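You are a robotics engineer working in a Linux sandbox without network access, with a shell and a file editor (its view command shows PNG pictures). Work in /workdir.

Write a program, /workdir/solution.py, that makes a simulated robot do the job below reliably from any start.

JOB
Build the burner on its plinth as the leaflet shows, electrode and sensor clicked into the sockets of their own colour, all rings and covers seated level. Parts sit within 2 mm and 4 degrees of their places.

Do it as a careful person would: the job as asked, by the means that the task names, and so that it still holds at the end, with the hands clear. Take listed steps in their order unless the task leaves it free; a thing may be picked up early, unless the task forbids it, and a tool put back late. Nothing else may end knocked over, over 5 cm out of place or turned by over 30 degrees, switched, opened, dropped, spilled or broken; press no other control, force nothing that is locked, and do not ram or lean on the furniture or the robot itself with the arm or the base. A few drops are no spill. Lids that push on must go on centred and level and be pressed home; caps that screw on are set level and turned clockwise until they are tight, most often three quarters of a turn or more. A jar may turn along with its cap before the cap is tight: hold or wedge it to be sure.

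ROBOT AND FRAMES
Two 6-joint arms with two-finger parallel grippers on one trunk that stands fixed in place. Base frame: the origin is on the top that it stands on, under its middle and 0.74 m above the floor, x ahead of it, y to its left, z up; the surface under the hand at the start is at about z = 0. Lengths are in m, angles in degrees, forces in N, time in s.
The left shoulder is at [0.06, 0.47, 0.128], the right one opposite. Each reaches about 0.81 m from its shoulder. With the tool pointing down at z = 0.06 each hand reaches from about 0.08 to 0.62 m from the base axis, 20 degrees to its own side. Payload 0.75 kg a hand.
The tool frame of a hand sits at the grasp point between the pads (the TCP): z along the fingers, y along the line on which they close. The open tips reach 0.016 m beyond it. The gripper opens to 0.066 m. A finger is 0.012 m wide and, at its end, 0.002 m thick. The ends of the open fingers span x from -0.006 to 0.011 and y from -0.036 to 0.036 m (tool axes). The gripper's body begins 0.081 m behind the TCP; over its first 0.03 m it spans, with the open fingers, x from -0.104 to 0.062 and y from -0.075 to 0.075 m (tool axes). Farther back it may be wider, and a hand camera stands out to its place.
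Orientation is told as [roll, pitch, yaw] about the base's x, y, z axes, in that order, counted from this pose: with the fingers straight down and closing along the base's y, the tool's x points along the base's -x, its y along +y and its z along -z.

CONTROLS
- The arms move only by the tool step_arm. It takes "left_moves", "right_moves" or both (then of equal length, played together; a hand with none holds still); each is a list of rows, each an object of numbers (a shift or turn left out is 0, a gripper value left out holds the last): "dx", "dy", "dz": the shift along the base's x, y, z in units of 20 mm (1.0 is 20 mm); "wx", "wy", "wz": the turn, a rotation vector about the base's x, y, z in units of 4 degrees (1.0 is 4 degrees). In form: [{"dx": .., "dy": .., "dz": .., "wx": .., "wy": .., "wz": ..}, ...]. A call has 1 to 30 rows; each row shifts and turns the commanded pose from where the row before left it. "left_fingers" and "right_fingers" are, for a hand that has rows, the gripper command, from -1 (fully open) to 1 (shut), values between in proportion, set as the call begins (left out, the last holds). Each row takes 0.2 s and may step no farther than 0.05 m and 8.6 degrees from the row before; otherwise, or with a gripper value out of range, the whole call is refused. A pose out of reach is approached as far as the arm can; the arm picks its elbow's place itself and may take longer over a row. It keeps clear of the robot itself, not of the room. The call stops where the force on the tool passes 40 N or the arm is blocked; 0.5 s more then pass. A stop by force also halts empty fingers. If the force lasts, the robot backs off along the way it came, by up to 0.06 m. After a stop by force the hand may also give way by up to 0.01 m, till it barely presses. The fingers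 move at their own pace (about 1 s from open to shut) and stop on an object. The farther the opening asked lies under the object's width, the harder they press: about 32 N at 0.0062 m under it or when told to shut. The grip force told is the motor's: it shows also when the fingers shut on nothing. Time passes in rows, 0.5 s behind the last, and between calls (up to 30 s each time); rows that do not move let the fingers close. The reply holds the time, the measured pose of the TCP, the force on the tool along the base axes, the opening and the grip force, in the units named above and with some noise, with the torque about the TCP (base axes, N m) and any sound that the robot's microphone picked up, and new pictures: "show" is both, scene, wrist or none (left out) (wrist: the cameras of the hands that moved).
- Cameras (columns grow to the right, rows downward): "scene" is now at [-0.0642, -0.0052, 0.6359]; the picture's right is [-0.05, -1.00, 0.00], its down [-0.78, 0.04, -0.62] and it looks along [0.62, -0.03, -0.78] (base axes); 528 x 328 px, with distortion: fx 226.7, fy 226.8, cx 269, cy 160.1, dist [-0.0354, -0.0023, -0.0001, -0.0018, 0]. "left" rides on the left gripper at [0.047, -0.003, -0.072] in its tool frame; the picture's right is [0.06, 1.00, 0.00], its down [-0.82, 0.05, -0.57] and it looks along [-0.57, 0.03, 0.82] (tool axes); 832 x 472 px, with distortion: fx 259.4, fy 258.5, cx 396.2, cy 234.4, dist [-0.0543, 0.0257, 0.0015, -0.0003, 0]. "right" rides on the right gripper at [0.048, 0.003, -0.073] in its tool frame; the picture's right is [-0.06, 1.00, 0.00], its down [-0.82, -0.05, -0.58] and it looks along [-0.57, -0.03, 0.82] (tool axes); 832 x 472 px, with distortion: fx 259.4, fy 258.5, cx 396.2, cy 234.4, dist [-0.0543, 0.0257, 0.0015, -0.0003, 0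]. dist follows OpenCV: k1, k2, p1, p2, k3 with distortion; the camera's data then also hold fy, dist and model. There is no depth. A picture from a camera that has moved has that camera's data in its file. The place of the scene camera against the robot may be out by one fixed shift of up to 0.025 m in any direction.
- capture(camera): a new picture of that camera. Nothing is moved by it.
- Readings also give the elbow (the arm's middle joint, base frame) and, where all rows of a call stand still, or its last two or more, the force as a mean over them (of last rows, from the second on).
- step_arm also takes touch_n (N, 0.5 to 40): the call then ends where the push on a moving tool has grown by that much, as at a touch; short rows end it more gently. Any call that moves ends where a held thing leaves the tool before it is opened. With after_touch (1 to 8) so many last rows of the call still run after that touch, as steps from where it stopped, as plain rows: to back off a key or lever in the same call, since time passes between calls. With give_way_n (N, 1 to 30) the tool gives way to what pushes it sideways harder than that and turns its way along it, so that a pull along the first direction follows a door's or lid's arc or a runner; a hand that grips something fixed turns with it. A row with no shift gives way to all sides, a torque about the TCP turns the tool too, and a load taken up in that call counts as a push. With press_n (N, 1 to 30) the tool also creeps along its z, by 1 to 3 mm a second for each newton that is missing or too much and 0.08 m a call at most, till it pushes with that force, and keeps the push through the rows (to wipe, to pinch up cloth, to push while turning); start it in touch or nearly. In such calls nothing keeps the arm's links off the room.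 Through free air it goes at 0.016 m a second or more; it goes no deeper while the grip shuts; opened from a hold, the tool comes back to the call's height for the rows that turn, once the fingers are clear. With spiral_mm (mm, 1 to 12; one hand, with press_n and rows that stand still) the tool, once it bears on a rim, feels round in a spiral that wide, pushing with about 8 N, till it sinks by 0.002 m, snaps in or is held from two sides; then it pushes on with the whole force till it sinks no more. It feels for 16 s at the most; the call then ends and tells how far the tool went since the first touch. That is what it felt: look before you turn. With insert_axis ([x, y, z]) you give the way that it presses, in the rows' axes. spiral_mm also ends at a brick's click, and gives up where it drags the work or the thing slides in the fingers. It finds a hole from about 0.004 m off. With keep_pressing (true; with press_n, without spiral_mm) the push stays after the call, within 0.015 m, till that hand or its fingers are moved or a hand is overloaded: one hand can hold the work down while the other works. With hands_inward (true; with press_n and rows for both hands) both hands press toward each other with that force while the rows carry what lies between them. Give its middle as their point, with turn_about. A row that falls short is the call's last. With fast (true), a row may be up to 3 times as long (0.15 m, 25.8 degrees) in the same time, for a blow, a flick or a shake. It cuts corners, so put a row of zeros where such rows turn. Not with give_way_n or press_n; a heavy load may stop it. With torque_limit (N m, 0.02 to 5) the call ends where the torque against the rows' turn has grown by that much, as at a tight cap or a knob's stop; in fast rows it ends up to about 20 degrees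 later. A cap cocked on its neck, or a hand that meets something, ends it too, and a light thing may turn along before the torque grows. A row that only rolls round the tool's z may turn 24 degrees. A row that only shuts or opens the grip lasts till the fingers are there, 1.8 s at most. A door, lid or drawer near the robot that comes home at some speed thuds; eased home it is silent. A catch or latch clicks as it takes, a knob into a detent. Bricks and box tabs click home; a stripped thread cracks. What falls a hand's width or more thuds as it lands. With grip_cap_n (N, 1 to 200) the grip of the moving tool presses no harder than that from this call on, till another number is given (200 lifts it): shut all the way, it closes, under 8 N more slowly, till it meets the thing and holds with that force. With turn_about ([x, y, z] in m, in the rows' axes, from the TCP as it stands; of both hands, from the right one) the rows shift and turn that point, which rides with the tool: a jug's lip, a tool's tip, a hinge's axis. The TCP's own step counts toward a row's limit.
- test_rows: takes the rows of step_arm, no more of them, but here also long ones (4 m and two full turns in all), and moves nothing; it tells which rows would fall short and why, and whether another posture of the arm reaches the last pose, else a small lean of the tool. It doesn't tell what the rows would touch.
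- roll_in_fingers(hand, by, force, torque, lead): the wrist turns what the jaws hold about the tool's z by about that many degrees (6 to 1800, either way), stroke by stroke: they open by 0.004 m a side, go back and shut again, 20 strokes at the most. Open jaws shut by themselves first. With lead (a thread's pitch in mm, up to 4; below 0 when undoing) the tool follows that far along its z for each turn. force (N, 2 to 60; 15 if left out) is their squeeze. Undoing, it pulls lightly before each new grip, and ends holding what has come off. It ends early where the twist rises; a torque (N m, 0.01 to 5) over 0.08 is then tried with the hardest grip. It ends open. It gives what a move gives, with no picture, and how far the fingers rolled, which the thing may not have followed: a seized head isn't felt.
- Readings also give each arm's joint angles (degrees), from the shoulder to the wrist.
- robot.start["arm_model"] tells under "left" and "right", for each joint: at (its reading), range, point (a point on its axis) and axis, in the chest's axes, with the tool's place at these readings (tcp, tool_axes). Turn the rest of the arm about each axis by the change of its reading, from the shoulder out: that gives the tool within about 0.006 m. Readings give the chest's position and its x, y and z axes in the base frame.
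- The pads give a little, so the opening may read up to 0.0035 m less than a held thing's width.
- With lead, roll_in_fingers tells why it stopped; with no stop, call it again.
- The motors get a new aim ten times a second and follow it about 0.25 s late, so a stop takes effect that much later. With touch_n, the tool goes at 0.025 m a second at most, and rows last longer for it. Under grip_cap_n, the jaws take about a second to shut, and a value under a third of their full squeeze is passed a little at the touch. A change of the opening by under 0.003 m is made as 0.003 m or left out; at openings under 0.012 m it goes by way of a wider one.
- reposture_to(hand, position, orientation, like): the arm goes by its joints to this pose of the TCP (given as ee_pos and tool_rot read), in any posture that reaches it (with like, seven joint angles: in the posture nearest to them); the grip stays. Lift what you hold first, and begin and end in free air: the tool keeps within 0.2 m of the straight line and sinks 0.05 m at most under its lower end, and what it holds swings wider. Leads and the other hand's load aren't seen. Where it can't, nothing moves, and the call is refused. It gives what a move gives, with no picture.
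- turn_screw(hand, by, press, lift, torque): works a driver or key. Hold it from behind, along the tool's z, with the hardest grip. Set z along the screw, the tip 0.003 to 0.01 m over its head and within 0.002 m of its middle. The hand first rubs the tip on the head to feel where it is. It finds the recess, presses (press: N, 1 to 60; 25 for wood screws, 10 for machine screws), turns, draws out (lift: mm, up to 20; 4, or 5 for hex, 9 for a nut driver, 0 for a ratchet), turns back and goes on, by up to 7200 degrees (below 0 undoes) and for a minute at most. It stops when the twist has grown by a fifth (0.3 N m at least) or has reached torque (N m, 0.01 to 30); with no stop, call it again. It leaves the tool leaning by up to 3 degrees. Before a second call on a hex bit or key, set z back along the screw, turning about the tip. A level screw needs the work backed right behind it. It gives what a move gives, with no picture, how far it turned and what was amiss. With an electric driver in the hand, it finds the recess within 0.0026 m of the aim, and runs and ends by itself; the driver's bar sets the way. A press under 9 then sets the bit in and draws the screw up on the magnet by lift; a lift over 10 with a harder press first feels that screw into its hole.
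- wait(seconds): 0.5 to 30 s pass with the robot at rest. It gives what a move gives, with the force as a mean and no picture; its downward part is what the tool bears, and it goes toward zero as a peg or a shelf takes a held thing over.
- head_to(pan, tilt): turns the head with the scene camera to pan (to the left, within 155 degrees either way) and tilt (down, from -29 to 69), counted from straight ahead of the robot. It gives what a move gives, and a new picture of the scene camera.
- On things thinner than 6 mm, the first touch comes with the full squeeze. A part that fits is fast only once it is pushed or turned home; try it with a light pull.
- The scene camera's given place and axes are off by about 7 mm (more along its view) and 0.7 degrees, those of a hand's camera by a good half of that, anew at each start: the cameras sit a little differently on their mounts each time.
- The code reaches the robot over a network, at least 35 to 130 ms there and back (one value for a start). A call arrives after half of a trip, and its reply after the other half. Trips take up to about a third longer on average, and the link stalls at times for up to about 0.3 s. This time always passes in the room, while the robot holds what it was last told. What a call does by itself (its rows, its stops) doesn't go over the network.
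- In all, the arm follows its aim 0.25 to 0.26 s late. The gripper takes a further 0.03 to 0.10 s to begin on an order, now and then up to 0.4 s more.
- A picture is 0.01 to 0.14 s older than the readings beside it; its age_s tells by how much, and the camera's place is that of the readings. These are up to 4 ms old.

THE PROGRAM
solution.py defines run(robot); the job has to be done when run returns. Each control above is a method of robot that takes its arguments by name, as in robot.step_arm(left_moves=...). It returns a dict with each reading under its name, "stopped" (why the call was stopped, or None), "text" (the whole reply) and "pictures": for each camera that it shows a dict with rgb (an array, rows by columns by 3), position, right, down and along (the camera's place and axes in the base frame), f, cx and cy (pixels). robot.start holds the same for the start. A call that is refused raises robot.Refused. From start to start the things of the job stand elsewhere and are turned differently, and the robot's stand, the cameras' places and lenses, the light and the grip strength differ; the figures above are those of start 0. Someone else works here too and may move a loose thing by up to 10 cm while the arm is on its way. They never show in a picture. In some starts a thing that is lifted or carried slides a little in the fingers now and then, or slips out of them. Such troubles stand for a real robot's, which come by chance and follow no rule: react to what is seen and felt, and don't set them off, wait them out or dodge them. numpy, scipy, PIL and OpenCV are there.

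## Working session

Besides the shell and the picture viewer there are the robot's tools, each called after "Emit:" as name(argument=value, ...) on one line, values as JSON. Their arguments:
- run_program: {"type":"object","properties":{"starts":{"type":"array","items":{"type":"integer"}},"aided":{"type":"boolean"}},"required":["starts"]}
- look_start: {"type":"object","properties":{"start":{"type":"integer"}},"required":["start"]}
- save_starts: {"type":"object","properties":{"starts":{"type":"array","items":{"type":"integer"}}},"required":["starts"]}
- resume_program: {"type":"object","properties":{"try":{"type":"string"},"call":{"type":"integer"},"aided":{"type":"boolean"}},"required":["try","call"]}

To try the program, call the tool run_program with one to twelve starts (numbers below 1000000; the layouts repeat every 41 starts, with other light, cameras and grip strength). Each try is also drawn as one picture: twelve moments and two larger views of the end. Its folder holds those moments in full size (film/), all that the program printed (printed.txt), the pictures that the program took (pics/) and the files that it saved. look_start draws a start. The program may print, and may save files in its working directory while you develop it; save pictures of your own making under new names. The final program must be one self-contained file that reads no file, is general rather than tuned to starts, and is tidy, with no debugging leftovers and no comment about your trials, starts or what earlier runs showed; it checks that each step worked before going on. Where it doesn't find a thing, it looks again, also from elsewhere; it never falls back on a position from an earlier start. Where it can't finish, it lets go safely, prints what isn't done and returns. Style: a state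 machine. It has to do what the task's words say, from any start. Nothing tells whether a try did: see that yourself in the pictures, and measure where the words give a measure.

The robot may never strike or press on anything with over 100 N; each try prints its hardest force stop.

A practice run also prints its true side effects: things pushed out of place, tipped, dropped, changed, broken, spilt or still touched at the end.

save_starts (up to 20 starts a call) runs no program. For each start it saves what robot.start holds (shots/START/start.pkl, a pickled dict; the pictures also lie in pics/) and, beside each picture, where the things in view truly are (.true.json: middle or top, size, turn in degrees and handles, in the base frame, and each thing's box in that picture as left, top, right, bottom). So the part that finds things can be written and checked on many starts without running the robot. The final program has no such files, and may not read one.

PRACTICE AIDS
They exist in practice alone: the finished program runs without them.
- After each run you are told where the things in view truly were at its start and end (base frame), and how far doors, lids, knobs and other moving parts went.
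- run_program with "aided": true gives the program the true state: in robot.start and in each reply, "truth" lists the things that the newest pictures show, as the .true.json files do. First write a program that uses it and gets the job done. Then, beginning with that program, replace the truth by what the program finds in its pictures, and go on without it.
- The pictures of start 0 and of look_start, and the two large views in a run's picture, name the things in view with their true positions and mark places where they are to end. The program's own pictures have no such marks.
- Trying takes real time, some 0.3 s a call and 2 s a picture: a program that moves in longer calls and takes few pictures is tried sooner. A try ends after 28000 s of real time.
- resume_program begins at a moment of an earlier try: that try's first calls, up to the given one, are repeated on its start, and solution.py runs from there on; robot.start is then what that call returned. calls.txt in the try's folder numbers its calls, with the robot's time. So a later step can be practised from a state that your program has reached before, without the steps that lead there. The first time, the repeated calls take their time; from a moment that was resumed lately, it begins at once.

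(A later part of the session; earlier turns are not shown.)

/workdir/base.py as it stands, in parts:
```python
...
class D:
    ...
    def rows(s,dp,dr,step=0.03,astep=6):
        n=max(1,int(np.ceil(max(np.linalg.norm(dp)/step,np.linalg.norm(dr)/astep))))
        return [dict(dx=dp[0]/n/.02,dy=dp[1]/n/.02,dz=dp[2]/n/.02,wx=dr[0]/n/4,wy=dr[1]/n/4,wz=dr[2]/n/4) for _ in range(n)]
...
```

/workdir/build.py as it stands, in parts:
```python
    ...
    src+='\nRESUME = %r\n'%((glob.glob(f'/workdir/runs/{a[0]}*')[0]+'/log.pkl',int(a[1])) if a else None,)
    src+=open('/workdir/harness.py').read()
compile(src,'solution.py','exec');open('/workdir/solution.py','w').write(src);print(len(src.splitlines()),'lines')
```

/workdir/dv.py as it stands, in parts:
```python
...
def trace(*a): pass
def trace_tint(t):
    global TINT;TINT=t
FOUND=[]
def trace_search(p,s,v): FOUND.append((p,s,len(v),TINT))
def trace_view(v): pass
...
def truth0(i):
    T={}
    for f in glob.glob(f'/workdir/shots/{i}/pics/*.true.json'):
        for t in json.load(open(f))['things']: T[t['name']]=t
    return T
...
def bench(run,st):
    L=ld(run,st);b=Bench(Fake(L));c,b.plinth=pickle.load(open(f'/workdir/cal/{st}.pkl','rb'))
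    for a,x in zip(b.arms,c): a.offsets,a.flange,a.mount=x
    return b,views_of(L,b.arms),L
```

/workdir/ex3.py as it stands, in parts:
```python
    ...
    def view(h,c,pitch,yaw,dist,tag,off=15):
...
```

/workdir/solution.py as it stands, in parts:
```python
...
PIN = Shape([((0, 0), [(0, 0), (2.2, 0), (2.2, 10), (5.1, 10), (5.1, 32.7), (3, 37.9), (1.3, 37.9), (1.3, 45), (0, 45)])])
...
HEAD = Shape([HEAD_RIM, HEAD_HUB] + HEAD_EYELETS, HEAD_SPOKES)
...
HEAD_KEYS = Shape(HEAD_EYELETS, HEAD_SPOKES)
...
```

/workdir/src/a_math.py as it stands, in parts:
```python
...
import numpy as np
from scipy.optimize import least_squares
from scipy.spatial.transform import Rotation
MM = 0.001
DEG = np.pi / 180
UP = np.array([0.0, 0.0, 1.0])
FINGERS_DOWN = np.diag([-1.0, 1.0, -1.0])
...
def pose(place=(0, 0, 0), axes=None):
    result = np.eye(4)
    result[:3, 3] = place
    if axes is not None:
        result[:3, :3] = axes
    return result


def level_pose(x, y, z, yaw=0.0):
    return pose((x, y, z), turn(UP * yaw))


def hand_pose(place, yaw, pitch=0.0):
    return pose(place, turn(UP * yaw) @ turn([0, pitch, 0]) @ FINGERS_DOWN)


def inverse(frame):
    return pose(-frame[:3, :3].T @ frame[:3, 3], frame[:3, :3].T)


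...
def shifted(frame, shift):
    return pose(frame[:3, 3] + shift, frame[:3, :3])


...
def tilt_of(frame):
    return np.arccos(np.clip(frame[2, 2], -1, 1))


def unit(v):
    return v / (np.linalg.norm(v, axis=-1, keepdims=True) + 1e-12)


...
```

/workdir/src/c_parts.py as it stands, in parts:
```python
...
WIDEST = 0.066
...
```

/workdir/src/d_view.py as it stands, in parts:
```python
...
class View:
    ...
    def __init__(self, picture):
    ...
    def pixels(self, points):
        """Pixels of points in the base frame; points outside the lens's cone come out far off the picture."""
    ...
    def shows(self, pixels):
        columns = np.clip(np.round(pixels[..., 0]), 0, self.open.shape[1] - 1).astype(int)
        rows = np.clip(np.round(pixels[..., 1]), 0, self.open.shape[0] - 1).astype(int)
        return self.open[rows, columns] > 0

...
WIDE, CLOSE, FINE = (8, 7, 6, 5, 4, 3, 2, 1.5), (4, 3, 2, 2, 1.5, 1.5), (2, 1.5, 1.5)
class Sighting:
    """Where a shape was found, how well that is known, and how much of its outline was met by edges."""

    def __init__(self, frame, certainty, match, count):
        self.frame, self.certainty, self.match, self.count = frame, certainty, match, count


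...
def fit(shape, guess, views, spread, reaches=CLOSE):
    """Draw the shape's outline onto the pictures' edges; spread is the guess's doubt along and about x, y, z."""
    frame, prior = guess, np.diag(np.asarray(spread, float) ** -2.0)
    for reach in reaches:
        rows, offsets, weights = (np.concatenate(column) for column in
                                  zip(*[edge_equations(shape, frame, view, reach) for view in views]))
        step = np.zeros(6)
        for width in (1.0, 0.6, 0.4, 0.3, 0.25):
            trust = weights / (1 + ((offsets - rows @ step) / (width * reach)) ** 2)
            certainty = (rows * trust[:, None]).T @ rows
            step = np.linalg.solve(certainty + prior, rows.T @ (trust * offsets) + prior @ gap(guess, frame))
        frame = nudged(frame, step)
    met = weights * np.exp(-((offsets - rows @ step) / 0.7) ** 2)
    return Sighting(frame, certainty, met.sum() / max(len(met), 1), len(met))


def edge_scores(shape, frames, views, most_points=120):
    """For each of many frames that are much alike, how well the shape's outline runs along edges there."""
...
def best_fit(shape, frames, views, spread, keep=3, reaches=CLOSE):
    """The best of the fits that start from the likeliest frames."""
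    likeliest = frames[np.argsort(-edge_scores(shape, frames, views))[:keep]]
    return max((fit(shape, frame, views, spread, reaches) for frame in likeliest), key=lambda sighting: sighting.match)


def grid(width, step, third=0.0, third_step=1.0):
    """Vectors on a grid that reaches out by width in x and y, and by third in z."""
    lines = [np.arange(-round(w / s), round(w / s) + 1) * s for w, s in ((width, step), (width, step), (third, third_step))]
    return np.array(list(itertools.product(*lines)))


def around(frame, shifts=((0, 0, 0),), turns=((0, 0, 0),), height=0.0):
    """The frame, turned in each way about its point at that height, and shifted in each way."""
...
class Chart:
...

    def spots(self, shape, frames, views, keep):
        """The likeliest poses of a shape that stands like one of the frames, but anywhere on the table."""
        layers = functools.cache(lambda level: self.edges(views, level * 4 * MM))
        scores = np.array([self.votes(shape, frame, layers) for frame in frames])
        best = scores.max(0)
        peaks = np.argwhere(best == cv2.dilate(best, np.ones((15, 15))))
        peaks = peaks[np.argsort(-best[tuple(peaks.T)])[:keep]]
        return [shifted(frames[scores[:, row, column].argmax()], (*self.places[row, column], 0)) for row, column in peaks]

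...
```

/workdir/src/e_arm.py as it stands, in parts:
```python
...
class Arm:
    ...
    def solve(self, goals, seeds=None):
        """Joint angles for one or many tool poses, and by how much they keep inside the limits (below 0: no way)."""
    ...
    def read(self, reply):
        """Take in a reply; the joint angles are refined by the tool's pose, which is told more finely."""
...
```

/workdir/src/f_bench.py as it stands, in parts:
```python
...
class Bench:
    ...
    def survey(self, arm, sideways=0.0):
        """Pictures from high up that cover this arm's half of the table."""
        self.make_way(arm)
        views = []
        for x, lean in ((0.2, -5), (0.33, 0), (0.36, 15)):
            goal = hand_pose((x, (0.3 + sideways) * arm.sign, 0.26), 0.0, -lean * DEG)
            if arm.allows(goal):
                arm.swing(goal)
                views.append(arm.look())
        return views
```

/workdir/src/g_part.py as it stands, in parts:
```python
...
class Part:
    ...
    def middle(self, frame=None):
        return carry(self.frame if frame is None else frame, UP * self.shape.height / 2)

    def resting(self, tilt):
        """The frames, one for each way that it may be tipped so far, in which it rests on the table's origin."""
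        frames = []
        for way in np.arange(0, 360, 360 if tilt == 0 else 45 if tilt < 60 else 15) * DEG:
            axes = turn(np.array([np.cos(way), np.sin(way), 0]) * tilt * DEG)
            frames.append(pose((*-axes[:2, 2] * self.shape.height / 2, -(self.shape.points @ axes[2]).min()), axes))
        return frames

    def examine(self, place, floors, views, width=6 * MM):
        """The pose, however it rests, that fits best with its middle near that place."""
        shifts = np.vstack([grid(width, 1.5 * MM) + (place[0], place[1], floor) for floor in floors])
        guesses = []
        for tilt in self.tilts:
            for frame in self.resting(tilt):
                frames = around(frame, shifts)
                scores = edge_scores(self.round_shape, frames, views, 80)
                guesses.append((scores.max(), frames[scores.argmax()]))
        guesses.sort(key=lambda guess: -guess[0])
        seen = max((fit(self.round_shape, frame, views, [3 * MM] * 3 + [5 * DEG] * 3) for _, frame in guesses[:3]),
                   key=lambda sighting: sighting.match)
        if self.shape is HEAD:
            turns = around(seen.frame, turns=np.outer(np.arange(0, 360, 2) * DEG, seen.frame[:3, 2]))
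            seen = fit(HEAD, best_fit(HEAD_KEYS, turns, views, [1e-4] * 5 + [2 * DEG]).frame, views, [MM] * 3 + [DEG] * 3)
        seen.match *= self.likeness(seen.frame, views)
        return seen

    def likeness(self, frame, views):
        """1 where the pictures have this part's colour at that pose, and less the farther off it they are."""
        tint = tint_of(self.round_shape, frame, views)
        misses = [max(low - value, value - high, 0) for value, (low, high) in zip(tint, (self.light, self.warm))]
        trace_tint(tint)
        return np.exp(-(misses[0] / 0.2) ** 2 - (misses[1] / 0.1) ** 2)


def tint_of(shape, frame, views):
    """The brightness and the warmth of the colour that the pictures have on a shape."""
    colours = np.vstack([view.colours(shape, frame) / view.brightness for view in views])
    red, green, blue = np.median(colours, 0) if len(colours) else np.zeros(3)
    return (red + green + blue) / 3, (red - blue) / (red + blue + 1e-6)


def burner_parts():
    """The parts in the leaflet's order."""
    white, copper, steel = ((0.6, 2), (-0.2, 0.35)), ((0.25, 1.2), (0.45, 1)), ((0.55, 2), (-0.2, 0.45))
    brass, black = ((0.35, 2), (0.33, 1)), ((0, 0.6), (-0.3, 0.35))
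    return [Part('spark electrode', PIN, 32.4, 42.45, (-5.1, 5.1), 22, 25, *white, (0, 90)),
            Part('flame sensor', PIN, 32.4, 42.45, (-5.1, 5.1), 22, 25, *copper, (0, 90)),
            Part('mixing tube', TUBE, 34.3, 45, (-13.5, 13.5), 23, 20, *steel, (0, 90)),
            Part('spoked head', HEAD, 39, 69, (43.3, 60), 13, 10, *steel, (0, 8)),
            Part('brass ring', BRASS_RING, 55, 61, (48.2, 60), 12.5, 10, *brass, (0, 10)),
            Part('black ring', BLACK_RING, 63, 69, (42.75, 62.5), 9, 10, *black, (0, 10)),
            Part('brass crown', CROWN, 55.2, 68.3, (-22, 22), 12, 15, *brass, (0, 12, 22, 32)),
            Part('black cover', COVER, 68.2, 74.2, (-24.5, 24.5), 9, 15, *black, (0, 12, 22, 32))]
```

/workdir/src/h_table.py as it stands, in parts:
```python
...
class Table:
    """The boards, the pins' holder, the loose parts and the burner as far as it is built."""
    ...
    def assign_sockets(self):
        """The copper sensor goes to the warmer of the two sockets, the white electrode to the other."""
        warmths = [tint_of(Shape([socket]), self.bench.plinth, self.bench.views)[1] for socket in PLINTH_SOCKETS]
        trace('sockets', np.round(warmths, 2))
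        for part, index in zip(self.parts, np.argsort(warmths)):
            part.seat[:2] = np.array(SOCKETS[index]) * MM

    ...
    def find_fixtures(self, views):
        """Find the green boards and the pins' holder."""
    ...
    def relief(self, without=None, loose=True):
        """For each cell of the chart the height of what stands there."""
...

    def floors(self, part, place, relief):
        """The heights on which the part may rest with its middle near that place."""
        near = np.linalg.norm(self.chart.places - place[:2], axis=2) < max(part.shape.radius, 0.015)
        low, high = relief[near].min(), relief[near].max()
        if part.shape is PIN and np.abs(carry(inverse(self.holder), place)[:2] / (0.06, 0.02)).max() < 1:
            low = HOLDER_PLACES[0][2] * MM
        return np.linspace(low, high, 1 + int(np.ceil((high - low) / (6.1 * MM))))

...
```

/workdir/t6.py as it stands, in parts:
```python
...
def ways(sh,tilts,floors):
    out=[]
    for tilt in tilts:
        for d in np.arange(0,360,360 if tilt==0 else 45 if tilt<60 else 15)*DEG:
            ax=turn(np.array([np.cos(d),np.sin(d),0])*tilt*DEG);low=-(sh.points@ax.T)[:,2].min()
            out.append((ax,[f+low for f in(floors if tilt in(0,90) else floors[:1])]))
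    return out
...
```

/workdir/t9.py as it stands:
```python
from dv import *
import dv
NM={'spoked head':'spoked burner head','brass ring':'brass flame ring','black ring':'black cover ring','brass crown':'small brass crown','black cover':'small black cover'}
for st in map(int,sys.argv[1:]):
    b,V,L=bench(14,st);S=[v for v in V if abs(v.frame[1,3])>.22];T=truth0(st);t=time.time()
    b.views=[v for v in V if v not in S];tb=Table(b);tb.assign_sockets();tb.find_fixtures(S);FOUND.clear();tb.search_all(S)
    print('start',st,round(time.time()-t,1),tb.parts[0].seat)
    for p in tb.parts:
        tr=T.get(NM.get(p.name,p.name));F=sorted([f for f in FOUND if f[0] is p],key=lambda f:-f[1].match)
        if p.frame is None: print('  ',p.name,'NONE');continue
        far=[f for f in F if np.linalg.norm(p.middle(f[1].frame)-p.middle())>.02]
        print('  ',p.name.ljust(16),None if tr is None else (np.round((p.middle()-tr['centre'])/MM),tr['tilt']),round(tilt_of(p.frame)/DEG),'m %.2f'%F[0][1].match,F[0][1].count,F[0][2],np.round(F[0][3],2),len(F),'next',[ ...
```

```bash
cd /workdir && python3 - <<'E'
p='/workdir/src/d_view.py';s=open(p).read()
s=s.replace("""    def spots(self, shape, frames, views, keep):
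        \"\"\"The likeliest poses of a shape that stands like one of the frames, but anywhere on the table.\"\"\"""","""    def spots(self, shape, frames, views, keep, region=True):
        \"\"\"The likeliest poses of a shape that stands like one of the frames, but anywhere in the region.\"\"\"""")
s=s.replace("np.argwhere(best == cv2.dilate(best, np.ones((15, 15))))","np.argwhere(region & (best == cv2.dilate(best, np.ones((15, 15)))))")
s=s.replace("""    return Sighting(frame, certainty, met.sum() / max(len(met), 1), len(met))""","""    ways = unit(rows[:, :3])
    least = eigh((ways * met[:, None]).T @ ways, ways.T @ ways + 1e-3 * np.eye(3), eigvals_only=True)[0]
    return Sighting(frame, certainty, met.sum() / max(len(met), 1), len(met), least)""")
s=s.replace("""    def __init__(self, frame, certainty, match, count):
        self.frame, self.certainty, self.match, self.count = frame, certainty, match, count""","""    def __init__(self, frame, certainty, match, count, least):
        self.frame, self.certainty, self.match, self.count, self.least = frame, certainty, match, count, least""")
open(p,'w').write(s)
p='/workdir/src/a_math.py';s=open(p).read()
s=s.replace("from scipy.optimize","from scipy.linalg import eigh\nfrom scipy.optimize");open(p,'w').write(s)
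p='/workdir/src/h_table.py';s=open(p).read()
a=s.index('    def floors(')
s=s[:a]+'''    def over(self, frame, half_x, half_y):
        """The cells of the chart that lie in a rectangle about the frame."""
        local = (self.chart.places - frame[:2, 3]) @ frame[:2, :2]
        return (np.abs(local) < (half_x, half_y)).all(2)

    def within(self, place, radius):
        return np.linalg.norm(self.chart.places - place[:2], axis=2) < radius

    def floors(self, part, place):
        """The heights on which the part may rest with its middle near that place."""
        heights = self.relief(loose=False)[self.within(place, max(part.shape.radius, 0.015))]
        return np.linspace(heights.min(), heights.max(), 1 + int(np.ceil(np.ptp(heights) / (6.1 * MM))))

    def free_for(self, part):
        """The cells in reach where the part was not looked for in vain, and nothing else is known to be."""
        free = (self.chart.places[..., 0] < 0.53) & ~self.over(self.holder, 0.055, 0.018)
        for other in self.parts:
            if other is not part and not other.placed and other.frame is not None:
                free &= ~self.within(other.middle(), max(other.shape.radius, 0.01))
        for place in part.not_at:
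            free &= ~self.within(place, 0.015)
        return free

    def sightings(self, part, views):
        """Batches of the part's likeliest poses: in the holder, on the table and the boards, on the plinth."""
        if part.shape is PIN:
            frames = [self.holder @ pose(np.array(place) * MM) for place in HOLDER_PLACES]
            yield [part.confirm(frame, views, [MM, MM, MM / 4] + [DEG] * 3) for frame in frames]
        free, plinth = self.free_for(part), self.over(self.bench.plinth, 0.1, 0.1)
        for floors, region in (((0, 12), free & ~plinth), ((32, 45, 60), free & plinth)):
            for tilt in sorted({0, 90} & set(part.tilts)):
                frames = [shifted(frame, UP * floor * MM) for floor in floors for frame in part.resting(tilt)[:12]]
                keep = 3 if part.shape.radius > 0.05 else 6
                places = [part.middle(frame) for frame in self.chart.spots(part.round_shape, frames, views, keep, region)]
                yield [part.examine(place, self.floors(part, place), views) for place in places]

    def search(self, part, views):
        """Look for a part all over these pictures; it is left with the best pose found, or with none."""
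        part.frame, best = None, 0.12
        for batch in self.sightings(part, views):
            for seen in batch:
                trace_search(part, seen)
                if seen.match > best:
                    part.frame, best = seen.frame, seen.match
            if best > 0.25:
                break
        trace('search', part.name, round(best, 2), None if part.frame is None else (part.middle(), round(tilt_of(part.frame) / DEG)))

    def search_all(self, views):
        """Look for all loose parts, the large ones first."""
        loose = [part for part in self.parts if not part.placed]
        for part in loose:
            part.frame = None
        for part in sorted(loose, key=lambda part: -len(part.shape.points)):
            self.search(part, views)
'''
open(p,'w').write(s)
p='/workdir/src/g_part.py';s=open(p).read()
a=s.index('    def examine(');b=s.index('def tint_of')
s=s[:a]+'''    def examine(self, place, floors, views, width=6 * MM):
        """The pose, however it rests, that fits best with its middle near that place."""
        views = [view for view in views if view.shows(view.pixels(place))] or views
        shifts = np.vstack([grid(width, 1.5 * MM) + (place[0], place[1], floor) for floor in floors])
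        guesses = []
        for tilt in self.tilts:
            for frame in self.resting(tilt):
                frames = around(frame, shifts)
                scores = edge_scores(self.round_shape, frames, views, 80)
                guesses.append((scores.max(), frames[scores.argmax()]))
        guesses.sort(key=lambda guess: -guess[0])
        frame = max((fit(self.round_shape, frame, views, [3 * MM] * 3 + [5 * DEG] * 3) for _, frame in guesses[:3]),
                    key=lambda sighting: sighting.match).frame
        if self.shape is HEAD:
            turns = around(frame, turns=np.outer(np.arange(0, 360, 2) * DEG, frame[:3, 2]))
            frame = best_fit(HEAD_KEYS, turns, views, [1e-4] * 5 + [2 * DEG]).frame
        return self.confirm(frame, views, [MM] * 3 + [DEG] * 3, FINE)

    def confirm(self, guess, views, spread, reaches=CLOSE):
        """Fit it from a guess; the match is marked down as far as the colour there is not the part's."""
        seen = fit(self.shape, guess, views, spread, reaches)
        tint = tint_of(self.round_shape, seen.frame, views)
        misses = [max(low - value, value - high, 0) for value, (low, high) in zip(tint, (self.light, self.warm))]
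        trace_tint(seen, tint)
        seen.match *= np.exp(-(misses[0] / 0.2) ** 2 - (misses[1] / 0.1) ** 2)
        return seen


'''+s[b:]
s=s.replace("((0, 0.6), (-0.3, 0.35))","((0, 0.7), (-0.3, 0.33))").replace("((0.55, 2), (-0.2, 0.45))","((0.6, 2), (-0.2, 0.47))")
open(p,'w').write(s)
p='/workdir/dv.py';s=open(p).read()
s=s.replace("""def trace_tint(t):
    global TINT;TINT=t""","def trace_tint(s,t): s.tint=np.round(t,2)").replace("def trace_search(p,s,v): FOUND.append((p,s,len(v),TINT))","def trace_search(p,s): FOUND.append((p,s))")
open(p,'w').write(s)
p='/workdir/harness.py';s=open(p).read()
s=s.replace("""def trace_tint(t):
    global TINT; TINT = np.round(t, 2)""","def trace_tint(s, t): s.tint = np.round(t, 2)")
open(p,'w').write(s)
p='/workdir/t9.py';s=open(p).read()
s=s.replace("F[0][1].count,F[0][2],np.round(F[0][3],2)","'l %.2f'%F[0][1].least,F[0][1].count,F[0][1].tint").replace("f[1].count,np.round(p.m","round(float(f[1].least),2),np.round(p.m")
open(p,'w').write(s)
E
(python3 t9.py 0 6 14 16 17 > o1.txt &  python3 t9.py 18 20 23 34 > o2.txt; wait; cat o1.txt o2.txt | sed 's/array//; s/\.0\b//g')
```

```text
start 0 16.8 [-0.03  0.    0.03]
   spark electrode  (([ 5.,  7., -0.]), 0) 0 m 0.38 l 0.27 343 [1.33 0.27] 2 next [(0.01, 0.31, [379, -378, 36])]
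   flame sensor     (([ 4.,  7., -0.]), 0) 1 m 0.52 l 0.31 334 [0.85 0.56] 2 next [(0.01, 0.27, [440, -378, 36])]
   mixing tube      (([-3.,  1., -0.]), 0) 0 m 0.52 l 0.28 258 [1.12 0.49] 6 next [(0.3, 0.14, [244, -233, 25]), (0.24, 0.17, [159, 110, 18])]
   spoked head      (([-5., 10., -0.]), 0) 4 m 0.40 l 0.32 2476 [1.01 0.24] 3 next [(0.19, 0.16, [298, 319, 27]), (0.05, 0.17, [413, -281, 21])]
   brass ring       (([-7.,  6.,  4.]), 0) 1 m 0.41 l 0.34 896 [0.89 0.55] 3 next [(0.02, 0.16, [398, -280, 26]), (0.01, 0.2, [252, -570, 22])]
   black ring       (([2., 8., 0.]), 0) 1 m 0.63 l 0.61 1037 [0.38 0.18] 3 next [(0.15, 0.14, [420, -304, 24]), (0.15, 0.11, [411, -302, 24])]
   brass crown      (([5., 7., 0.]), 0) 1 m 0.54 l 0.45 396 [0.79 0.72] 6 next [(0.23, 0.2, [153, 93, 19]), (0.16, 0.12, [155, 75, 20])]
   black cover      (([1., 6., 0.]), 0) 10 m 0.58 l 0.47 164 [0.44 0.15] 6 next [(0.25, 0.18, [262, -602, 20]), (0.06, 0.19, [227, -565, 22])]
start 6 14 [-0.03  0.    0.03]
   spark electrode  None 0 m 0.32 l 0.22 230 [1.26 0.27] 2 next [(0.02, 0.29, [378, -434, 36])]
   flame sensor     (([ 5., -6., -0.]), 0) 1 m 0.37 l 0.29 335 [0.83 0.52] 2 next [(0.01, 0.22, [438, -436, 36])]
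   mixing tube      (([ 10., -10.,  -6.]), 0) 1 m 0.36 l 0.22 279 [0.87 0.31] 6 next [(0.33, 0.2, [243, -663, 24]), (0.3, 0.2, [180, -282, 23])]
   spoked head      (([10., -3., -1.]), 0) 6 m 0.30 l 0.27 1594 [1.06 0.14] 3 next [(0.11, 0.16, [337, 360, 15]), (0.09, 0.15, [349, -338, 25])]
   brass ring       (([12., -2., -0.]), 10) 11 m 0.29 l 0.25 1132 [0.79 0.61] 3 next [(0.09, 0.17, [244, -635, 21]), (0.01, 0.13, [339, -328, 28])]
   black ring       (([ 7., -4., -0.]), 0) 1 m 0.51 l 0.46 896 [0.44 0.17] 3 next [(0.2, 0.17, [251, -637, 20]), (0.14, 0.14, [175, -703, 14])]
   brass crown      (([  6., -14.,  -9.]), 18) 15 m 0.44 l 0.41 325 [0.66 0.74] 6 next [(0.37, 0.49, [176, -291, 35]), (0.31, 0.08, [71, 599, 14])]
   black cover      (([ 8.,  0., -2.]), 13) 7 m 0.64 l 0.59 118 [0.65 0.2 ] 6 next [(0.24, 0.05, [71, 597, 11]), (0.22, 0.19, [248, -667, 21])]
start 14 13.9 [-0.03  0.    0.03]
   spark electrode  (([ 1., -2., -1.]), 0) 0 m 0.47 l 0.33 116 [0.98 0.29] 2 next [(0.03, 0.31, [376, -488, 35])]
   flame sensor     (([ 1., -3., -1.]), 0) 0 m 0.41 l 0.31 226 [0.7  0.51] 2 next [(0.04, 0.33, [436, -487, 35])]
   mixing tube      (([ 2., -2., -2.]), 0) 3 m 0.49 l 0.31 148 [0.89 0.4 ] 6 next [(0.26, 0.13, [193, -334, 18]), (0.26, 0.19, [299, -712, 13])]
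   spoked head      (([ 3., -2.,  1.]), 0) 0 m 0.59 l 0.55 1894 [1.21 0.1 ] 3 next [(0.23, 0.21, [288, 317, 19]), (0.04, 0.16, [384, -339, 19])]
   brass ring       (([ 4., -2., -0.]), 10) 10 m 0.47 l 0.41 893 [0.76 0.59] 3 next [(0.03, 0.23, [380, -338, 27]), (0, 0.13, [375, -324, 28])]
   black ring       (([ 2., -3., -2.]), 0) 1 m 0.58 l 0.54 986 [0.36 0.18] 3 next [(0.24, 0.21, [252, -690, 14]), (0.21, 0.19, [252, -680, 15])]
   brass crown      (([ 1., -4., -2.]), 0) 0 m 0.58 l 0.51 197 [0.62 0.59] 6 next [(0.24, 0.16, [149, -176, 7]), (0.24, 0.16, [150, -188, 18])]
   black cover      (([ 2., -3.,  1.]), 0) 11 m 0.66 l 0.64 112 [0.51 0.17] 6 next [(0.23, 0.02, [66, -542, 10]), (0.13, 0.22, [213, -677, 10])]
start 16 13.6 [-0.03  0.    0.03]
   spark electrode  (([ 5.,  0., -0.]), 0) 0 m 0.35 l 0.21 341 [1.24 0.24] 2 next [(0.02, 0.32, [359, -389, 36])]
   flame sensor     (([ 5., -0., -0.]), 0) 1 m 0.44 l 0.32 335 [0.84 0.53] 2 next [(0, 0.21, [419, -392, 36])]
   mixing tube      (([ 3., -1., -1.]), 0) 2 m 0.40 l 0.25 143 [0.85 0.27] 6 next [(0.3, 0.25, [273, -196, 24]), (0.28, 0.22, [251, -607, 28])]
   spoked head      (([1., 1., 1.]), 0) 1 m 0.46 l 0.43 1860 [1.12 0.14] 3 next [(0.12, 0.11, [360, -463, 21]), (0.06, 0.12, [348, -471, 29])]
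   brass ring       (([-0., -0.,  1.]), 12) 12 m 0.46 l 0.42 670 [0.8  0.62] 3 next [(0.03, 0.18, [347, -465, 24]), (0, 0.17, [246, -579, 25])]
   black ring       (([ 6., -1., -2.]), 9) 9 m 0.46 l 0.38 544 [0.37 0.21] 3 next [(0.2, 0.17, [258, -580, 22]), (0.07, 0.1, [241, -173, 34])]
   brass crown      (([ 5.,  0., -1.]), 0) 2 m 0.50 l 0.43 608 [0.61 0.4 ] 6 next [(0.08, 0.16, [189, 141, 17]), (0.01, 0.07, [97, 386, 14])]
   black cover      (([ 4., -0., -1.]), 0) 4 m 0.43 l 0.34 169 [0.41 0.13] 6 next [(0.24, 0.1, [66, 536, 9]), (0.17, 0.06, [144, 428, 14])]
start 17 13.8 [-0.03  0.    0.03]
   spark electrode  (([14., -0., -2.]), 0) 1 m 0.40 l 0.29 343 [1.4  0.24] 2 next [(0, 0.25, [387, -385, 34])]
   flame sensor     (([12.,  0., -2.]), 0) 1 m 0.42 l 0.25 333 [0.83 0.57] 2 next [(0, 0.29, [449, -385, 34])]
   mixing tube      (([10., -1., -1.]), 0) 1 m 0.63 l 0.48 146 [1.14 0.42] 6 next [(0.32, 0.26, [255, -608, 28]), (0.31, 0.22, [171, -251, 12])]
   spoked head      (([10.,  0.,  1.]), 0) 0 m 0.61 l 0.54 1270 [1.22 0.14] 3 next [(0.2, 0.19, [304, 362, 21]), (0.06, 0.16, [401, -244, 24])]
   brass ring       (([10.,  0.,  1.]), 0) 1 m 0.51 l 0.44 899 [0.92 0.53] 3 next [(0.02, 0.2, [395, -246, 29]), (0, 0.18, [251, -579, 18])]
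   black ring       (([11.,  2., -1.]), 0) 1 m 0.52 l 0.45 1016 [0.39 0.16] 3 next [(0.22, 0.17, [258, -582, 21]), (0.16, 0.18, [287, -617, 14])]
   brass crown      (([11., -2., -1.]), 30) 28 m 0.64 l 0.59 201 [0.7 0.6] 6 next [(0.25, 0.16, [174, 131, 12]), (0.17, 0.04, [362, -457, 26])]
   black cover      (([11., -1., -1.]), 11) 3 m 0.66 l 0.62 112 [0.62 0.23] 6 next [(0.31, 0.26, [311, -583, 18]), (0.1, 0.24, [256, -604, 24])]
start 18 16.4 [-0.03  0.    0.03]
   spark electrode  (([-2., -2., -1.]), 0) 1 m 0.44 l 0.35 342 [1.42 0.26] 2 next [(0, 0.42, [373, -387, 35])]
   flame sensor     (([-2., -2., -1.]), 0) 1 m 0.50 l 0.42 335 [0.88 0.57] 2 next [(0, 0.35, [433, -387, 35])]
   mixing tube      (([ 1., -2.,  1.]), 0) 1 m 0.39 l 0.31 289 [0.88 0.23] 6 next [(0.29, 0.27, [240, -606, 28]), (0.21, 0.19, [238, -594, 27])]
   spoked head      (([ 3., -2.,  0.]), 0) 0 m 0.48 l 0.45 2335 [1.02 0.17] 3 next [(0.13, 0.25, [292, 406, 20]), (0.06, 0.17, [383, -230, 18])]
   brass ring       (([ 4., -1.,  1.]), 11) 12 m 0.47 l 0.41 797 [0.81 0.62] 3 next [(0.03, 0.19, [378, -233, 25]), (0.01, 0.15, [368, -230, 23])]
   black ring       (([-0., -2., -3.]), 0) 1 m 0.60 l 0.57 930 [0.38 0.18] 3 next [(0.22, 0.19, [249, -582, 18]), (0.22, 0.19, [244, -582, 27])]
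   brass crown      (([-1., -4., -2.]), 20) 19 m 0.47 l 0.43 337 [0.79 0.69] 6 next [(0.2, 0.05, [89, 344, 13]), (0.1, 0.23, [527, 130, 16])]
   black cover      (([-2., -0.,  4.]), 30) 32 m 0.52 l 0.37 108 [0.42 0.27] 6 next [(0.05, 0.18, [242, -602, 25]), (0.04, 0.08, [215, 377, 13])]
start 20 18.2 [-0.03  0.    0.03]
   spark electrode  (([-3.,  1., -0.]), 0) 1 m 0.38 l 0.26 342 [1.38 0.3 ] 2 next [(0.01, 0.28, [372, -384, 36])]
   flame sensor     (([-3.,  1., -0.]), 0) 1 m 0.41 l 0.28 336 [0.91 0.56] 2 next [(0.02, 0.26, [432, -384, 36])]
   mixing tube      (([ -76., -318.,   -1.]), 90) 89 m 0.35 l 0.21 164 [0.9  0.17] 6 next [(0.34, 0.25, [519, 131, 18]), (0.26, 0.19, [239, -613, 23])]
   spoked head      (([-4.,  0.,  1.]), 0) 0 m 0.48 l 0.43 1614 [0.96 0.14] 3 next [(0.14, 0.22, [289, 423, 19]), (0.08, 0.16, [387, -274, 21])]
   brass ring       (([-5.,  1., -1.]), 9) 9 m 0.51 l 0.46 405 [0.84 0.6 ] 3 next [(0.06, 0.2, [384, -275, 28]), (0.04, 0.14, [376, -284, 26])]
   black ring       (([-3.,  1.,  0.]), 0) 0 m 0.58 l 0.54 1004 [0.42 0.21] 3 next [(0.21, 0.19, [247, -579, 21]), (0.21, 0.18, [228, -591, 13])]
   brass crown      (([-4., -1.,  3.]), 0) 18 m 0.46 l 0.37 347 [1.1 0.4] 6 next [(0.27, 0.38, [156, -237, 29]), (0.07, 0.22, [524, 131, 20])]
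   black cover      (([ -99., -299.,    2.]), 0) 12 m 0.22 l 0.02 42 [0.3  0.28] 12 next [(0.1, 0.18, [242, -599, 23]), (0.02, 0.19, [210, -561, 24])]
start 23 15.8 [-0.03  0.    0.03]
   spark electrode  (([-2., -3., -1.]), 0) 0 m 0.51 l 0.36 113 [0.97 0.24] 2 next [(0.06, 0.29, [373, -488, 35])]
   flame sensor     (([-2., -3., -1.]), 0) 0 m 0.35 l 0.29 228 [0.67 0.48] 2 next [(0.01, 0.36, [433, -488, 35])]
   mixing tube      (([-4., -0., -1.]), 0) 5 m 0.40 l 0.31 256 [1.03 0.38] 6 next [(0.31, 0.22, [272, -263, 18]), (0.3, 0.12, [93, 382, 13])]
   spoked head      (([-4.,  2., -1.]), 0) 0 m 0.53 l 0.25 1760 [1.12 0.05] 3 next [(0.23, 0.22, [326, 299, 19]), (0.07, 0.16, [400, -341, 24])]
   brass ring       (([-6.,  1.,  1.]), 0) 1 m 0.55 l 0.50 891 [0.74 0.49] 3 next [(0, 0.21, [398, -341, 27]), (0, 0.21, [397, -340, 27])]
   black ring       (([-3., -1., -2.]), 0) 1 m 0.40 l 0.33 1035 [0.4  0.12] 3 next [(0.2, 0.16, [242, -668, 14]), (0, 0.13, [447, -202, 21])]
   brass crown      (([-2., -4., -3.]), 0) 1 m 0.61 l 0.55 199 [0.5  0.36] 6 next [(0.24, 0.18, [374, -11, 31]), (0.17, 0.15, [146, -76, 14])]
   black cover      (([-4., -2., -0.]), 0) 7 m 0.46 l 0.37 236 [0.53 0.12] 6 next [(0.3, 0.15, [62, 549, 12]), (0.24, 0.23, [90, 389, 7])]
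start 34 14.2 [-0.03  0.    0.03]
   spark electrode  (([ 5.,  3., -1.]), 0) 1 m 0.45 l 0.32 342 [1.41 0.25] 2 next [(0, 0.38, [380, -383, 35])]
   flame sensor     (([ 5.,  2., -1.]), 0) 1 m 0.54 l 0.38 336 [0.85 0.57] 2 next [(0, 0.32, [440, -382, 35])]
   mixing tube      (([-2., -0., -0.]), 0) 1 m 0.62 l 0.59 281 [1.17 0.46] 6 next [(0.34, 0.3, [152, -266, 14]), (0.27, 0.09, [94, 377, 18])]
   spoked head      (([-4.,  3.,  0.]), 0) 0 m 0.58 l 0.54 2193 [0.96 0.17] 3 next [(0.13, 0.23, [344, 410, 19]), (0.08, 0.17, [382, -276, 24])]
   brass ring       (([-7.,  3.,  1.]), 11) 12 m 0.51 l 0.45 957 [0.78 0.64] 3 next [(0.02, 0.25, [380, -276, 28]), (0.02, 0.27, [382, -277, 26])]
   black ring       (([ 4.,  2., -1.]), 0) 0 m 0.61 l 0.59 984 [0.41 0.16] 3 next [(0.24, 0.19, [257, -582, 20]), (0, 0.12, [462, -94, 15])]
   brass crown      (([6., 4., 1.]), 0) 1 m 0.58 l 0.56 378 [0.73 0.72] 6 next [(0.21, 0.17, [147, 91, 19]), (0.12, 0.28, [155, -270, 21])]
   black cover      (([ 4., -1.,  2.]), 0) 10 m 0.68 l 0.66 112 [0.68 0.25] 6 next [(0.27, 0.16, [66, 543, 12]), (0.21, 0.21, [258, -610, 17])]
```

```bash
cd /workdir && python3 - <<'E'
p='/workdir/src/d_view.py';s=open(p).read()
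s=s.replace("""    least = eigh((ways * met[:, None]).T @ ways, ways.T @ ways + 1e-3 * np.eye(3), eigvals_only=True)[0]
    return Sighting(frame, certainty, met.sum() / max(len(met), 1), len(met), least)""","""    met_by_way = eigh((ways * met[:, None]).T @ ways, ways.T @ ways + 1e-3 * np.eye(3), eigvals_only=True)
    return Sighting(frame, certainty, np.prod(np.abs(met_by_way)) ** (1 / 3), len(met))""")
s=s.replace("""    def __init__(self, frame, certainty, match, count, least):
        self.frame, self.certainty, self.match, self.count, self.least = frame, certainty, match, count, least""","""    def __init__(self, frame, certainty, match, count):
        self.frame, self.certainty, self.match, self.count = frame, certainty, match, count""")
open(p,'w').write(s)
p='/workdir/src/h_table.py';s=open(p).read()
s=s.replace("key=lambda part: -len(part.shape.points)","key=lambda part: -part.shape.radius")
s=s.replace("if best > 0.25:","if best > (0.2 if part.shape is PIN else 0.36):")
s=s.replace("""        for other in self.parts:
            if other is not part and""","""        for arm in self.bench.arms:
            free &= ~self.within(arm.pivots[0], 0.13)
        for other in self.parts:
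            if other is not part and""")
open(p,'w').write(s)
p='/workdir/src/g_part.py';s=open(p).read()
s=s.replace("(-0.2, 0.35)","(0.05, 0.35)").replace("(-0.2, 0.47)","(0.03, 0.47)").replace("(-0.3, 0.33)","(0.03, 0.33)")
open(p,'w').write(s)
p='/workdir/src/f_bench.py';s=open(p).read()
s=s.replace("""        for x, lean in ((0.2, -5), (0.33, 0), (0.36, 15)):
            goal = hand_pose((x, (0.3 + sideways) * arm.sign, 0.26), 0.0, -lean * DEG)""","""        for x, y, lean in ((0.22, 0.15, -10), (0.2, 0.3, -5), (0.33, 0.3, 0), (0.36, 0.3, 15)):
            goal = hand_pose((x, (y + sideways) * arm.sign, 0.26), 0.0, -lean * DEG)""")
open(p,'w').write(s)
p='/workdir/t9.py';s=open(p).read()
s=s.replace("'l %.2f'%F[0][1].least,","").replace("round(float(f[1].least),2),","")
open(p,'w').write(s)
p='/workdir/src/c_parts.py';s=open(p).read()
s+='''

def hand_points(opening):
    """Points (tool frame) all round both fingers, and on the front of the gripper's body."""
    fingers = []
    for back in (0, 3, 6, 10, 15, 21, 28, 36, 48, 62):
        left, right = -1.3 - 0.37 * back, 8.6 + 0.2 * back
        for x in np.linspace(left, right, 4 + back // 8):
            for y in np.linspace(0.2 + 0.09 * back, 2.1 + 0.43 * back, 2 + back // 12):
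                fingers += [(x, side * (opening / MM / 2 + y), 16 - back) for side in (1, -1)]
    body = itertools.product(np.linspace(-104, 62, 7), np.linspace(-75, 75, 7), [-76])
    return np.array(fingers) * MM, np.array(list(body) + [(65, 0, -62)]) * MM
'''
open(p,'w').write(s)
E
cat > src/i_plan.py <<'E'


# ---------------------------------------------------------------- choosing how to grip and how to set down

PAD = np.array([3.0, 0, 11.0]) * MM
HOVER = 0.06
LET_GO = 3 * MM


class Room:
    """Rates poses of a hand by how easily the arm reaches them and how much room there is round it."""

    GAPS = ((1, 12.0), (2, 3.0), (3, 1.0), (5, 0.3))

    def __init__(self, table, without=None):
        self.chart = table.chart
        relief = table.relief(without)
        self.reliefs = [cv2.dilate(relief, cv2.getStructuringElement(cv2.MORPH_ELLIPSE, (2 * cells + 1,) * 2))
                        for cells, _ in self.GAPS]

    def crowding(self, tools, opening):
        fingers, body = (points @ tools[:, :3, :3].transpose(0, 2, 1) + tools[:, None, :3, 3] for points in hand_points(opening))
        cells, costs = self.chart.cells(fingers), 0
        for relief, (_, weight) in zip(self.reliefs, self.GAPS):
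            depths = (relief[cells] - fingers[..., 2] + 1.5 * MM).clip(0, 4 * MM) / (4 * MM)
            costs = costs + weight * (depths.max(1) + 4 * depths.mean(1))
        low = (self.reliefs[-1][self.chart.cells(body)] - body[..., 2]).max(1) + 0.015
        far = (body[..., 0] - 0.72 * body[..., 2]).max(1) - 0.46
        return costs + (low.clip(0) / 0.005) ** 2 + (far.clip(0) / 0.03) ** 2

    @staticmethod
    def strain(arm, tools):
        joints, margins = arm.solve(tools)
        above = tools.copy()
        above[:, 2, 3] += HOVER
        margins = np.minimum(margins, arm.solve(above, joints)[1])
        costs = (12 * DEG / margins.clip(DEG)) ** 2 + (joints[:, 3] / (35 * DEG)) ** 2 + (joints[:, 5] / (110 * DEG)) ** 2
        return np.where(margins > 2 * DEG, costs, np.inf)


def spun(frame, angles):
    return np.array([frame @ level_pose(0, 0, 0, angle) for angle in angles])


def grips_on(part):
    """Ways to hold the part, as poses of the tool in its frame, each with a cost; the fingers close along its y."""
    lying = tilt_of(part.frame) > 45 * DEG
    leans = np.arange(-60, 61, 5) if lying else np.arange(-35, 36, 10)
    for flip in (0, np.pi) if part.grip_point[1] else (0,):
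        for lean in leans * DEG:
            for back in (0, 3.5 * MM) if lying else (0,):
                grip = hand_pose(part.grip_point, flip, -lean) @ pose(-PAD - UP * back)
                yield grip, ((lean - part.lean) / (18 * DEG)) ** 2 + back / (2 * MM)


def plan_grasps(table, part):
    """Ways (arm, tool pose in the part's frame, opening) to take the part so that it can be set down, best first."""
    spins = np.arange(0, 360, 7.5) * DEG
    before, after = Room(table), Room(table, part)
    seats = spun(table.bench.plinth @ pose(part.seat), spins)
    openings = [min(part.width + 2 * spare * MM, WIDEST) for spare in (7, 4.5, 3)]
    plans = []
    for grip, cost in grips_on(part):
        picks, places = spun(part.frame, spins) @ grip, seats @ grip
        crowding = np.array([before.crowding(picks, opening) + index for index, opening in enumerate(openings)])
        setting = after.crowding(places, part.width + 2 * LET_GO)
        for arm in table.bench.arms:
            placing = setting + after.strain(arm, places)
            costs = cost + crowding.min(0) + before.strain(arm, picks) + (placing if part.shape is HEAD else placing.min())
            plans += [(costs[i], arm, level_pose(0, 0, 0, spins[i]) @ grip, openings[crowding[:, i].argmin()])
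                      for i in np.argsort(costs)[:3] if np.isfinite(costs[i])]
    plans.sort(key=lambda plan: plan[0])
    trace('plans', [(round(float(c), 1), a.side, round(tilt_of(g @ pose(axes=FINGERS_DOWN)) / DEG), round(o / MM)) for c, a, g, o in plans[:4]])
    return [plan[1:] for plan in plans]


def plan_seats(table, part, arm, held):
    """The part's poses in the plinth's frame in which the arm can set it down as it holds it, best first."""
    spins = np.zeros(1) if part.shape is HEAD else np.arange(0, 360, 5) * DEG
    seats = spun(pose(part.seat), spins)
    tools, room = table.bench.plinth @ seats @ inverse(held), Room(table, part)
    costs = room.crowding(tools, part.width + 2 * LET_GO) + room.strain(arm, tools)
    trace('seats', np.round(np.sort(costs)[:3], 1))
    return [seats[i] for i in np.argsort(costs) if np.isfinite(costs[i])]
E
cat > t10.py <<'E'
from dv import *
def trace(*a): print('    ',*a)
import dv;dv.trace=trace
NM={'spoked head':'spoked burner head','brass ring':'brass flame ring','black ring':'black cover ring','brass crown':'small brass crown','black cover':'small black cover'}
for st in map(int,sys.argv[1:]):
    b,V,L=bench(14,st);S=[v for v in V if abs(v.frame[1,3])>.22];T=truth0(st);t=time.time()
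    b.views=[v for v in V if v not in S];tb=Table(b);tb.assign_sockets();tb.find_fixtures(S);tb.search_all(S)
    for p in tb.parts:
        t=time.time();P=plan_grasps(tb,p);a,g,o=P[0];s=plan_seats(tb,p,a,inverse(g))[0]
        print(p.name,round(time.time()-t,1),np.round(a.solve(p.frame@g)[0]/DEG),np.round(a.solve(b.plinth@s@g)[0]/DEG));p.placed=True
E
python3 t10.py 0 14
```

```text
     sockets [0.18 0.42]
     fixtures 3 0.45 [ 0.41 -0.38  0.  ]
     search black ring 0.65 (array([ 0.41, -0.28,  0.02]), 1)
     search spoked head 0.38 (array([0.47, 0.3 , 0.02]), 4)
     search brass ring 0.39 (array([0.3 , 0.32, 0.02]), 1)
     search black cover 0.58 (array([ 0.25, -0.23,  0.02]), 10)
     search brass crown 0.53 (array([ 0.38, -0.47,  0.01]), 1)
     search mixing tube 0.46 (array([0.15, 0.09, 0.02]), 0)
     search spark electrode 0.35 (array([ 0.44, -0.38,  0.04]), 0)
     search flame sensor 0.45 (array([ 0.38, -0.38,  0.04]), 1)
     plans [(1.5, 'right', 15, 24), (1.5, 'right', 15, 24), (1.5, 'right', 15, 24), (1.9, 'right', 5, 24)]
     seats [0.2 0.2 0.2]
spark electrode 0.5 [ 11.   9. 118.   6.  42. -35.] [56. 23. 92. -2. 52. -7.]
     plans [(1.7, 'right', 15, 24), (1.7, 'right', 15, 24), (1.7, 'right', 15, 24), (2.0, 'right', 5, 24)]
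     seats [0.2 0.2 0.2]
flame sensor 0.5 [ 11.  -0. 130.  10.  41. -53.] [61. 25. 89. -3. 53. -7.]
     plans [(1.6, 'right', 15, 41), (1.6, 'right', 15, 41), (1.6, 'right', 15, 41), (1.6, 'right', 5, 41)]
     seats [0.9 1.  1. ]
mixing tube 0.5 [ 80.  38.  72.  -1.  57. -11.] [ 54.  33.  75.  11.  68. -71.]
     plans [(1.7, 'left', 15, 31), (1.9, 'left', 15, 31), (2.1, 'left', 5, 31), (2.2, 'left', 5, 31)]
     seats [0.4]
spoked head 1.0 [ 27.  14. 110. -16.  49.  73.] [ 55.  40.  62.   8.  60. -21.]
     plans [(3.1, 'left', 5, 26), (3.1, 'left', 5, 26), (3.1, 'left', 5, 26), (3.1, 'left', 5, 26)]
     seats [2.2 2.2 2.2]
brass ring 1.1 [ 22.  -4. 134.   3.  42.  -8.] [57. 39. 59.  0. 73. 18.]
     plans [(1.1, 'right', 5, 34), (1.1, 'right', 5, 34), (1.1, 'right', 5, 34), (1.2, 'right', 5, 34)]
     seats [0.5 0.5 0.5]
black ring 1.1 [ 37.  15. 111.  -5.  50.  -0.] [65. 33. 70. -5. 74.  3.]
     plans [(1.4, 'right', 5, 58), (1.4, 'right', 5, 58), (1.4, 'right', 5, 58), (2.1, 'right', 15, 58)]
     seats [0.2 0.3 0.3]
brass crown 0.5 [  0.   4. 129.  -4.  43.  -7.] [59. 34. 70. -5. 73.  7.]
     plans [(1.8, 'right', 5, 63), (1.9, 'right', 5, 63), (1.9, 'right', 15, 63), (1.9, 'right', 15, 63)]
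     seats [0.5 0.5 0.5]
black cover 0.6 [ 47.   1. 130.   3.  47.  65.] [59. 33. 69. -5. 75.  2.]
     sockets [0.12 0.47]
     fixtures 2 0.5 [ 0.41 -0.49 -0.  ]
     search black ring 0.61 (array([ 0.38, -0.34,  0.02]), 1)
     search spoked head 0.59 (array([0.35, 0.09, 0.02]), 0)
     search brass ring 0.47 (array([0.29, 0.32, 0.02]), 10)
     search black cover 0.68 (array([ 0.2 , -0.34,  0.02]), 2)
     search brass crown 0.58 (array([ 0.21, -0.49,  0.02]), 0)
     search mixing tube 0.48 (array([ 0.15, -0.18,  0.02]), 3)
     search spark electrode 0.42 (array([ 0.44, -0.49,  0.03]), 0)
     search flame sensor 0.38 (array([ 0.38, -0.49,  0.03]), 0)
     plans [(1.7, 'right', 15, 24), (1.7, 'right', 15, 24), (1.7, 'right', 15, 24), (1.9, 'right', 5, 24)]
     seats [0.3 0.3 0.3]
spark electrode 0.4 [  1.   6. 121. -10.  41.  36.] [ 58.  15. 103.  -1.  47.   6.]
     plans [(1.9, 'right', 15, 24), (1.9, 'right', 15, 24), (1.9, 'right', 15, 24), (2.0, 'right', 5, 24)]
     seats [0.3 0.3 0.3]
flame sensor 0.5 [  3.  -2. 132. -15.  42.  57.] [ 52.  14. 105.  -1.  47.   5.]
     plans [(1.4, 'right', 5, 41), (1.4, 'right', 5, 41), (1.4, 'right', 5, 41), (1.7, 'left', 25, 41)]
     seats [0.1 0.1 0.4]
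mixing tube 0.5 [ 73.   1. 129.   0.  48.   3.] [ 55.  16. 100.   1.  60.   4.]
     plans [(3.2, 'right', 15, 31), (3.7, 'left', 25, 31), (3.9, 'right', 15, 31), (4.2, 'left', 25, 31)]
     seats [2.]
spoked head 0.9 [ 63.  50.  49.  11.  69. -40.] [  45.   15.  104.   16.   69. -130.]
     plans [(8.6, 'left', 15, 26), (8.7, 'left', 15, 26), (8.7, 'left', 15, 26), (8.7, 'left', 15, 26)]
     seats [7.1 7.1 7.4]
brass ring 0.9 [ 39.   1. 128. -11.  45.  91.] [ 68.  49.  43.  10.  79. -48.]
     plans [(1.2, 'right', 5, 34), (1.2, 'right', 5, 34), (1.2, 'right', 5, 34), (1.2, 'right', 5, 34)]
     seats [0.4 0.4 0.4]
black ring 0.9 [ 30.  11. 116.  -2.  49.  29.] [62. 16. 97.  1. 63.  9.]
     plans [(2.7, 'right', 5, 58), (2.7, 'right', 5, 58), (2.7, 'right', 5, 58), (3.2, 'right', 5, 58)]
     seats [0.2 0.2 0.2]
brass crown 0.5 [-10. -21. 152.   2.  55.  -6.] [54. 21. 90.  3. 74.  3.]
     plans [(2.0, 'right', 5, 63), (2.0, 'right', 5, 63), (2.0, 'right', 5, 63), (2.4, 'right', 5, 63)]
     seats [0.4 0.4 0.4]
black cover 0.5 [ 44. -21. 152.  -0.  44.  -3.] [55. 14. 99.  2. 63. -4.]
```

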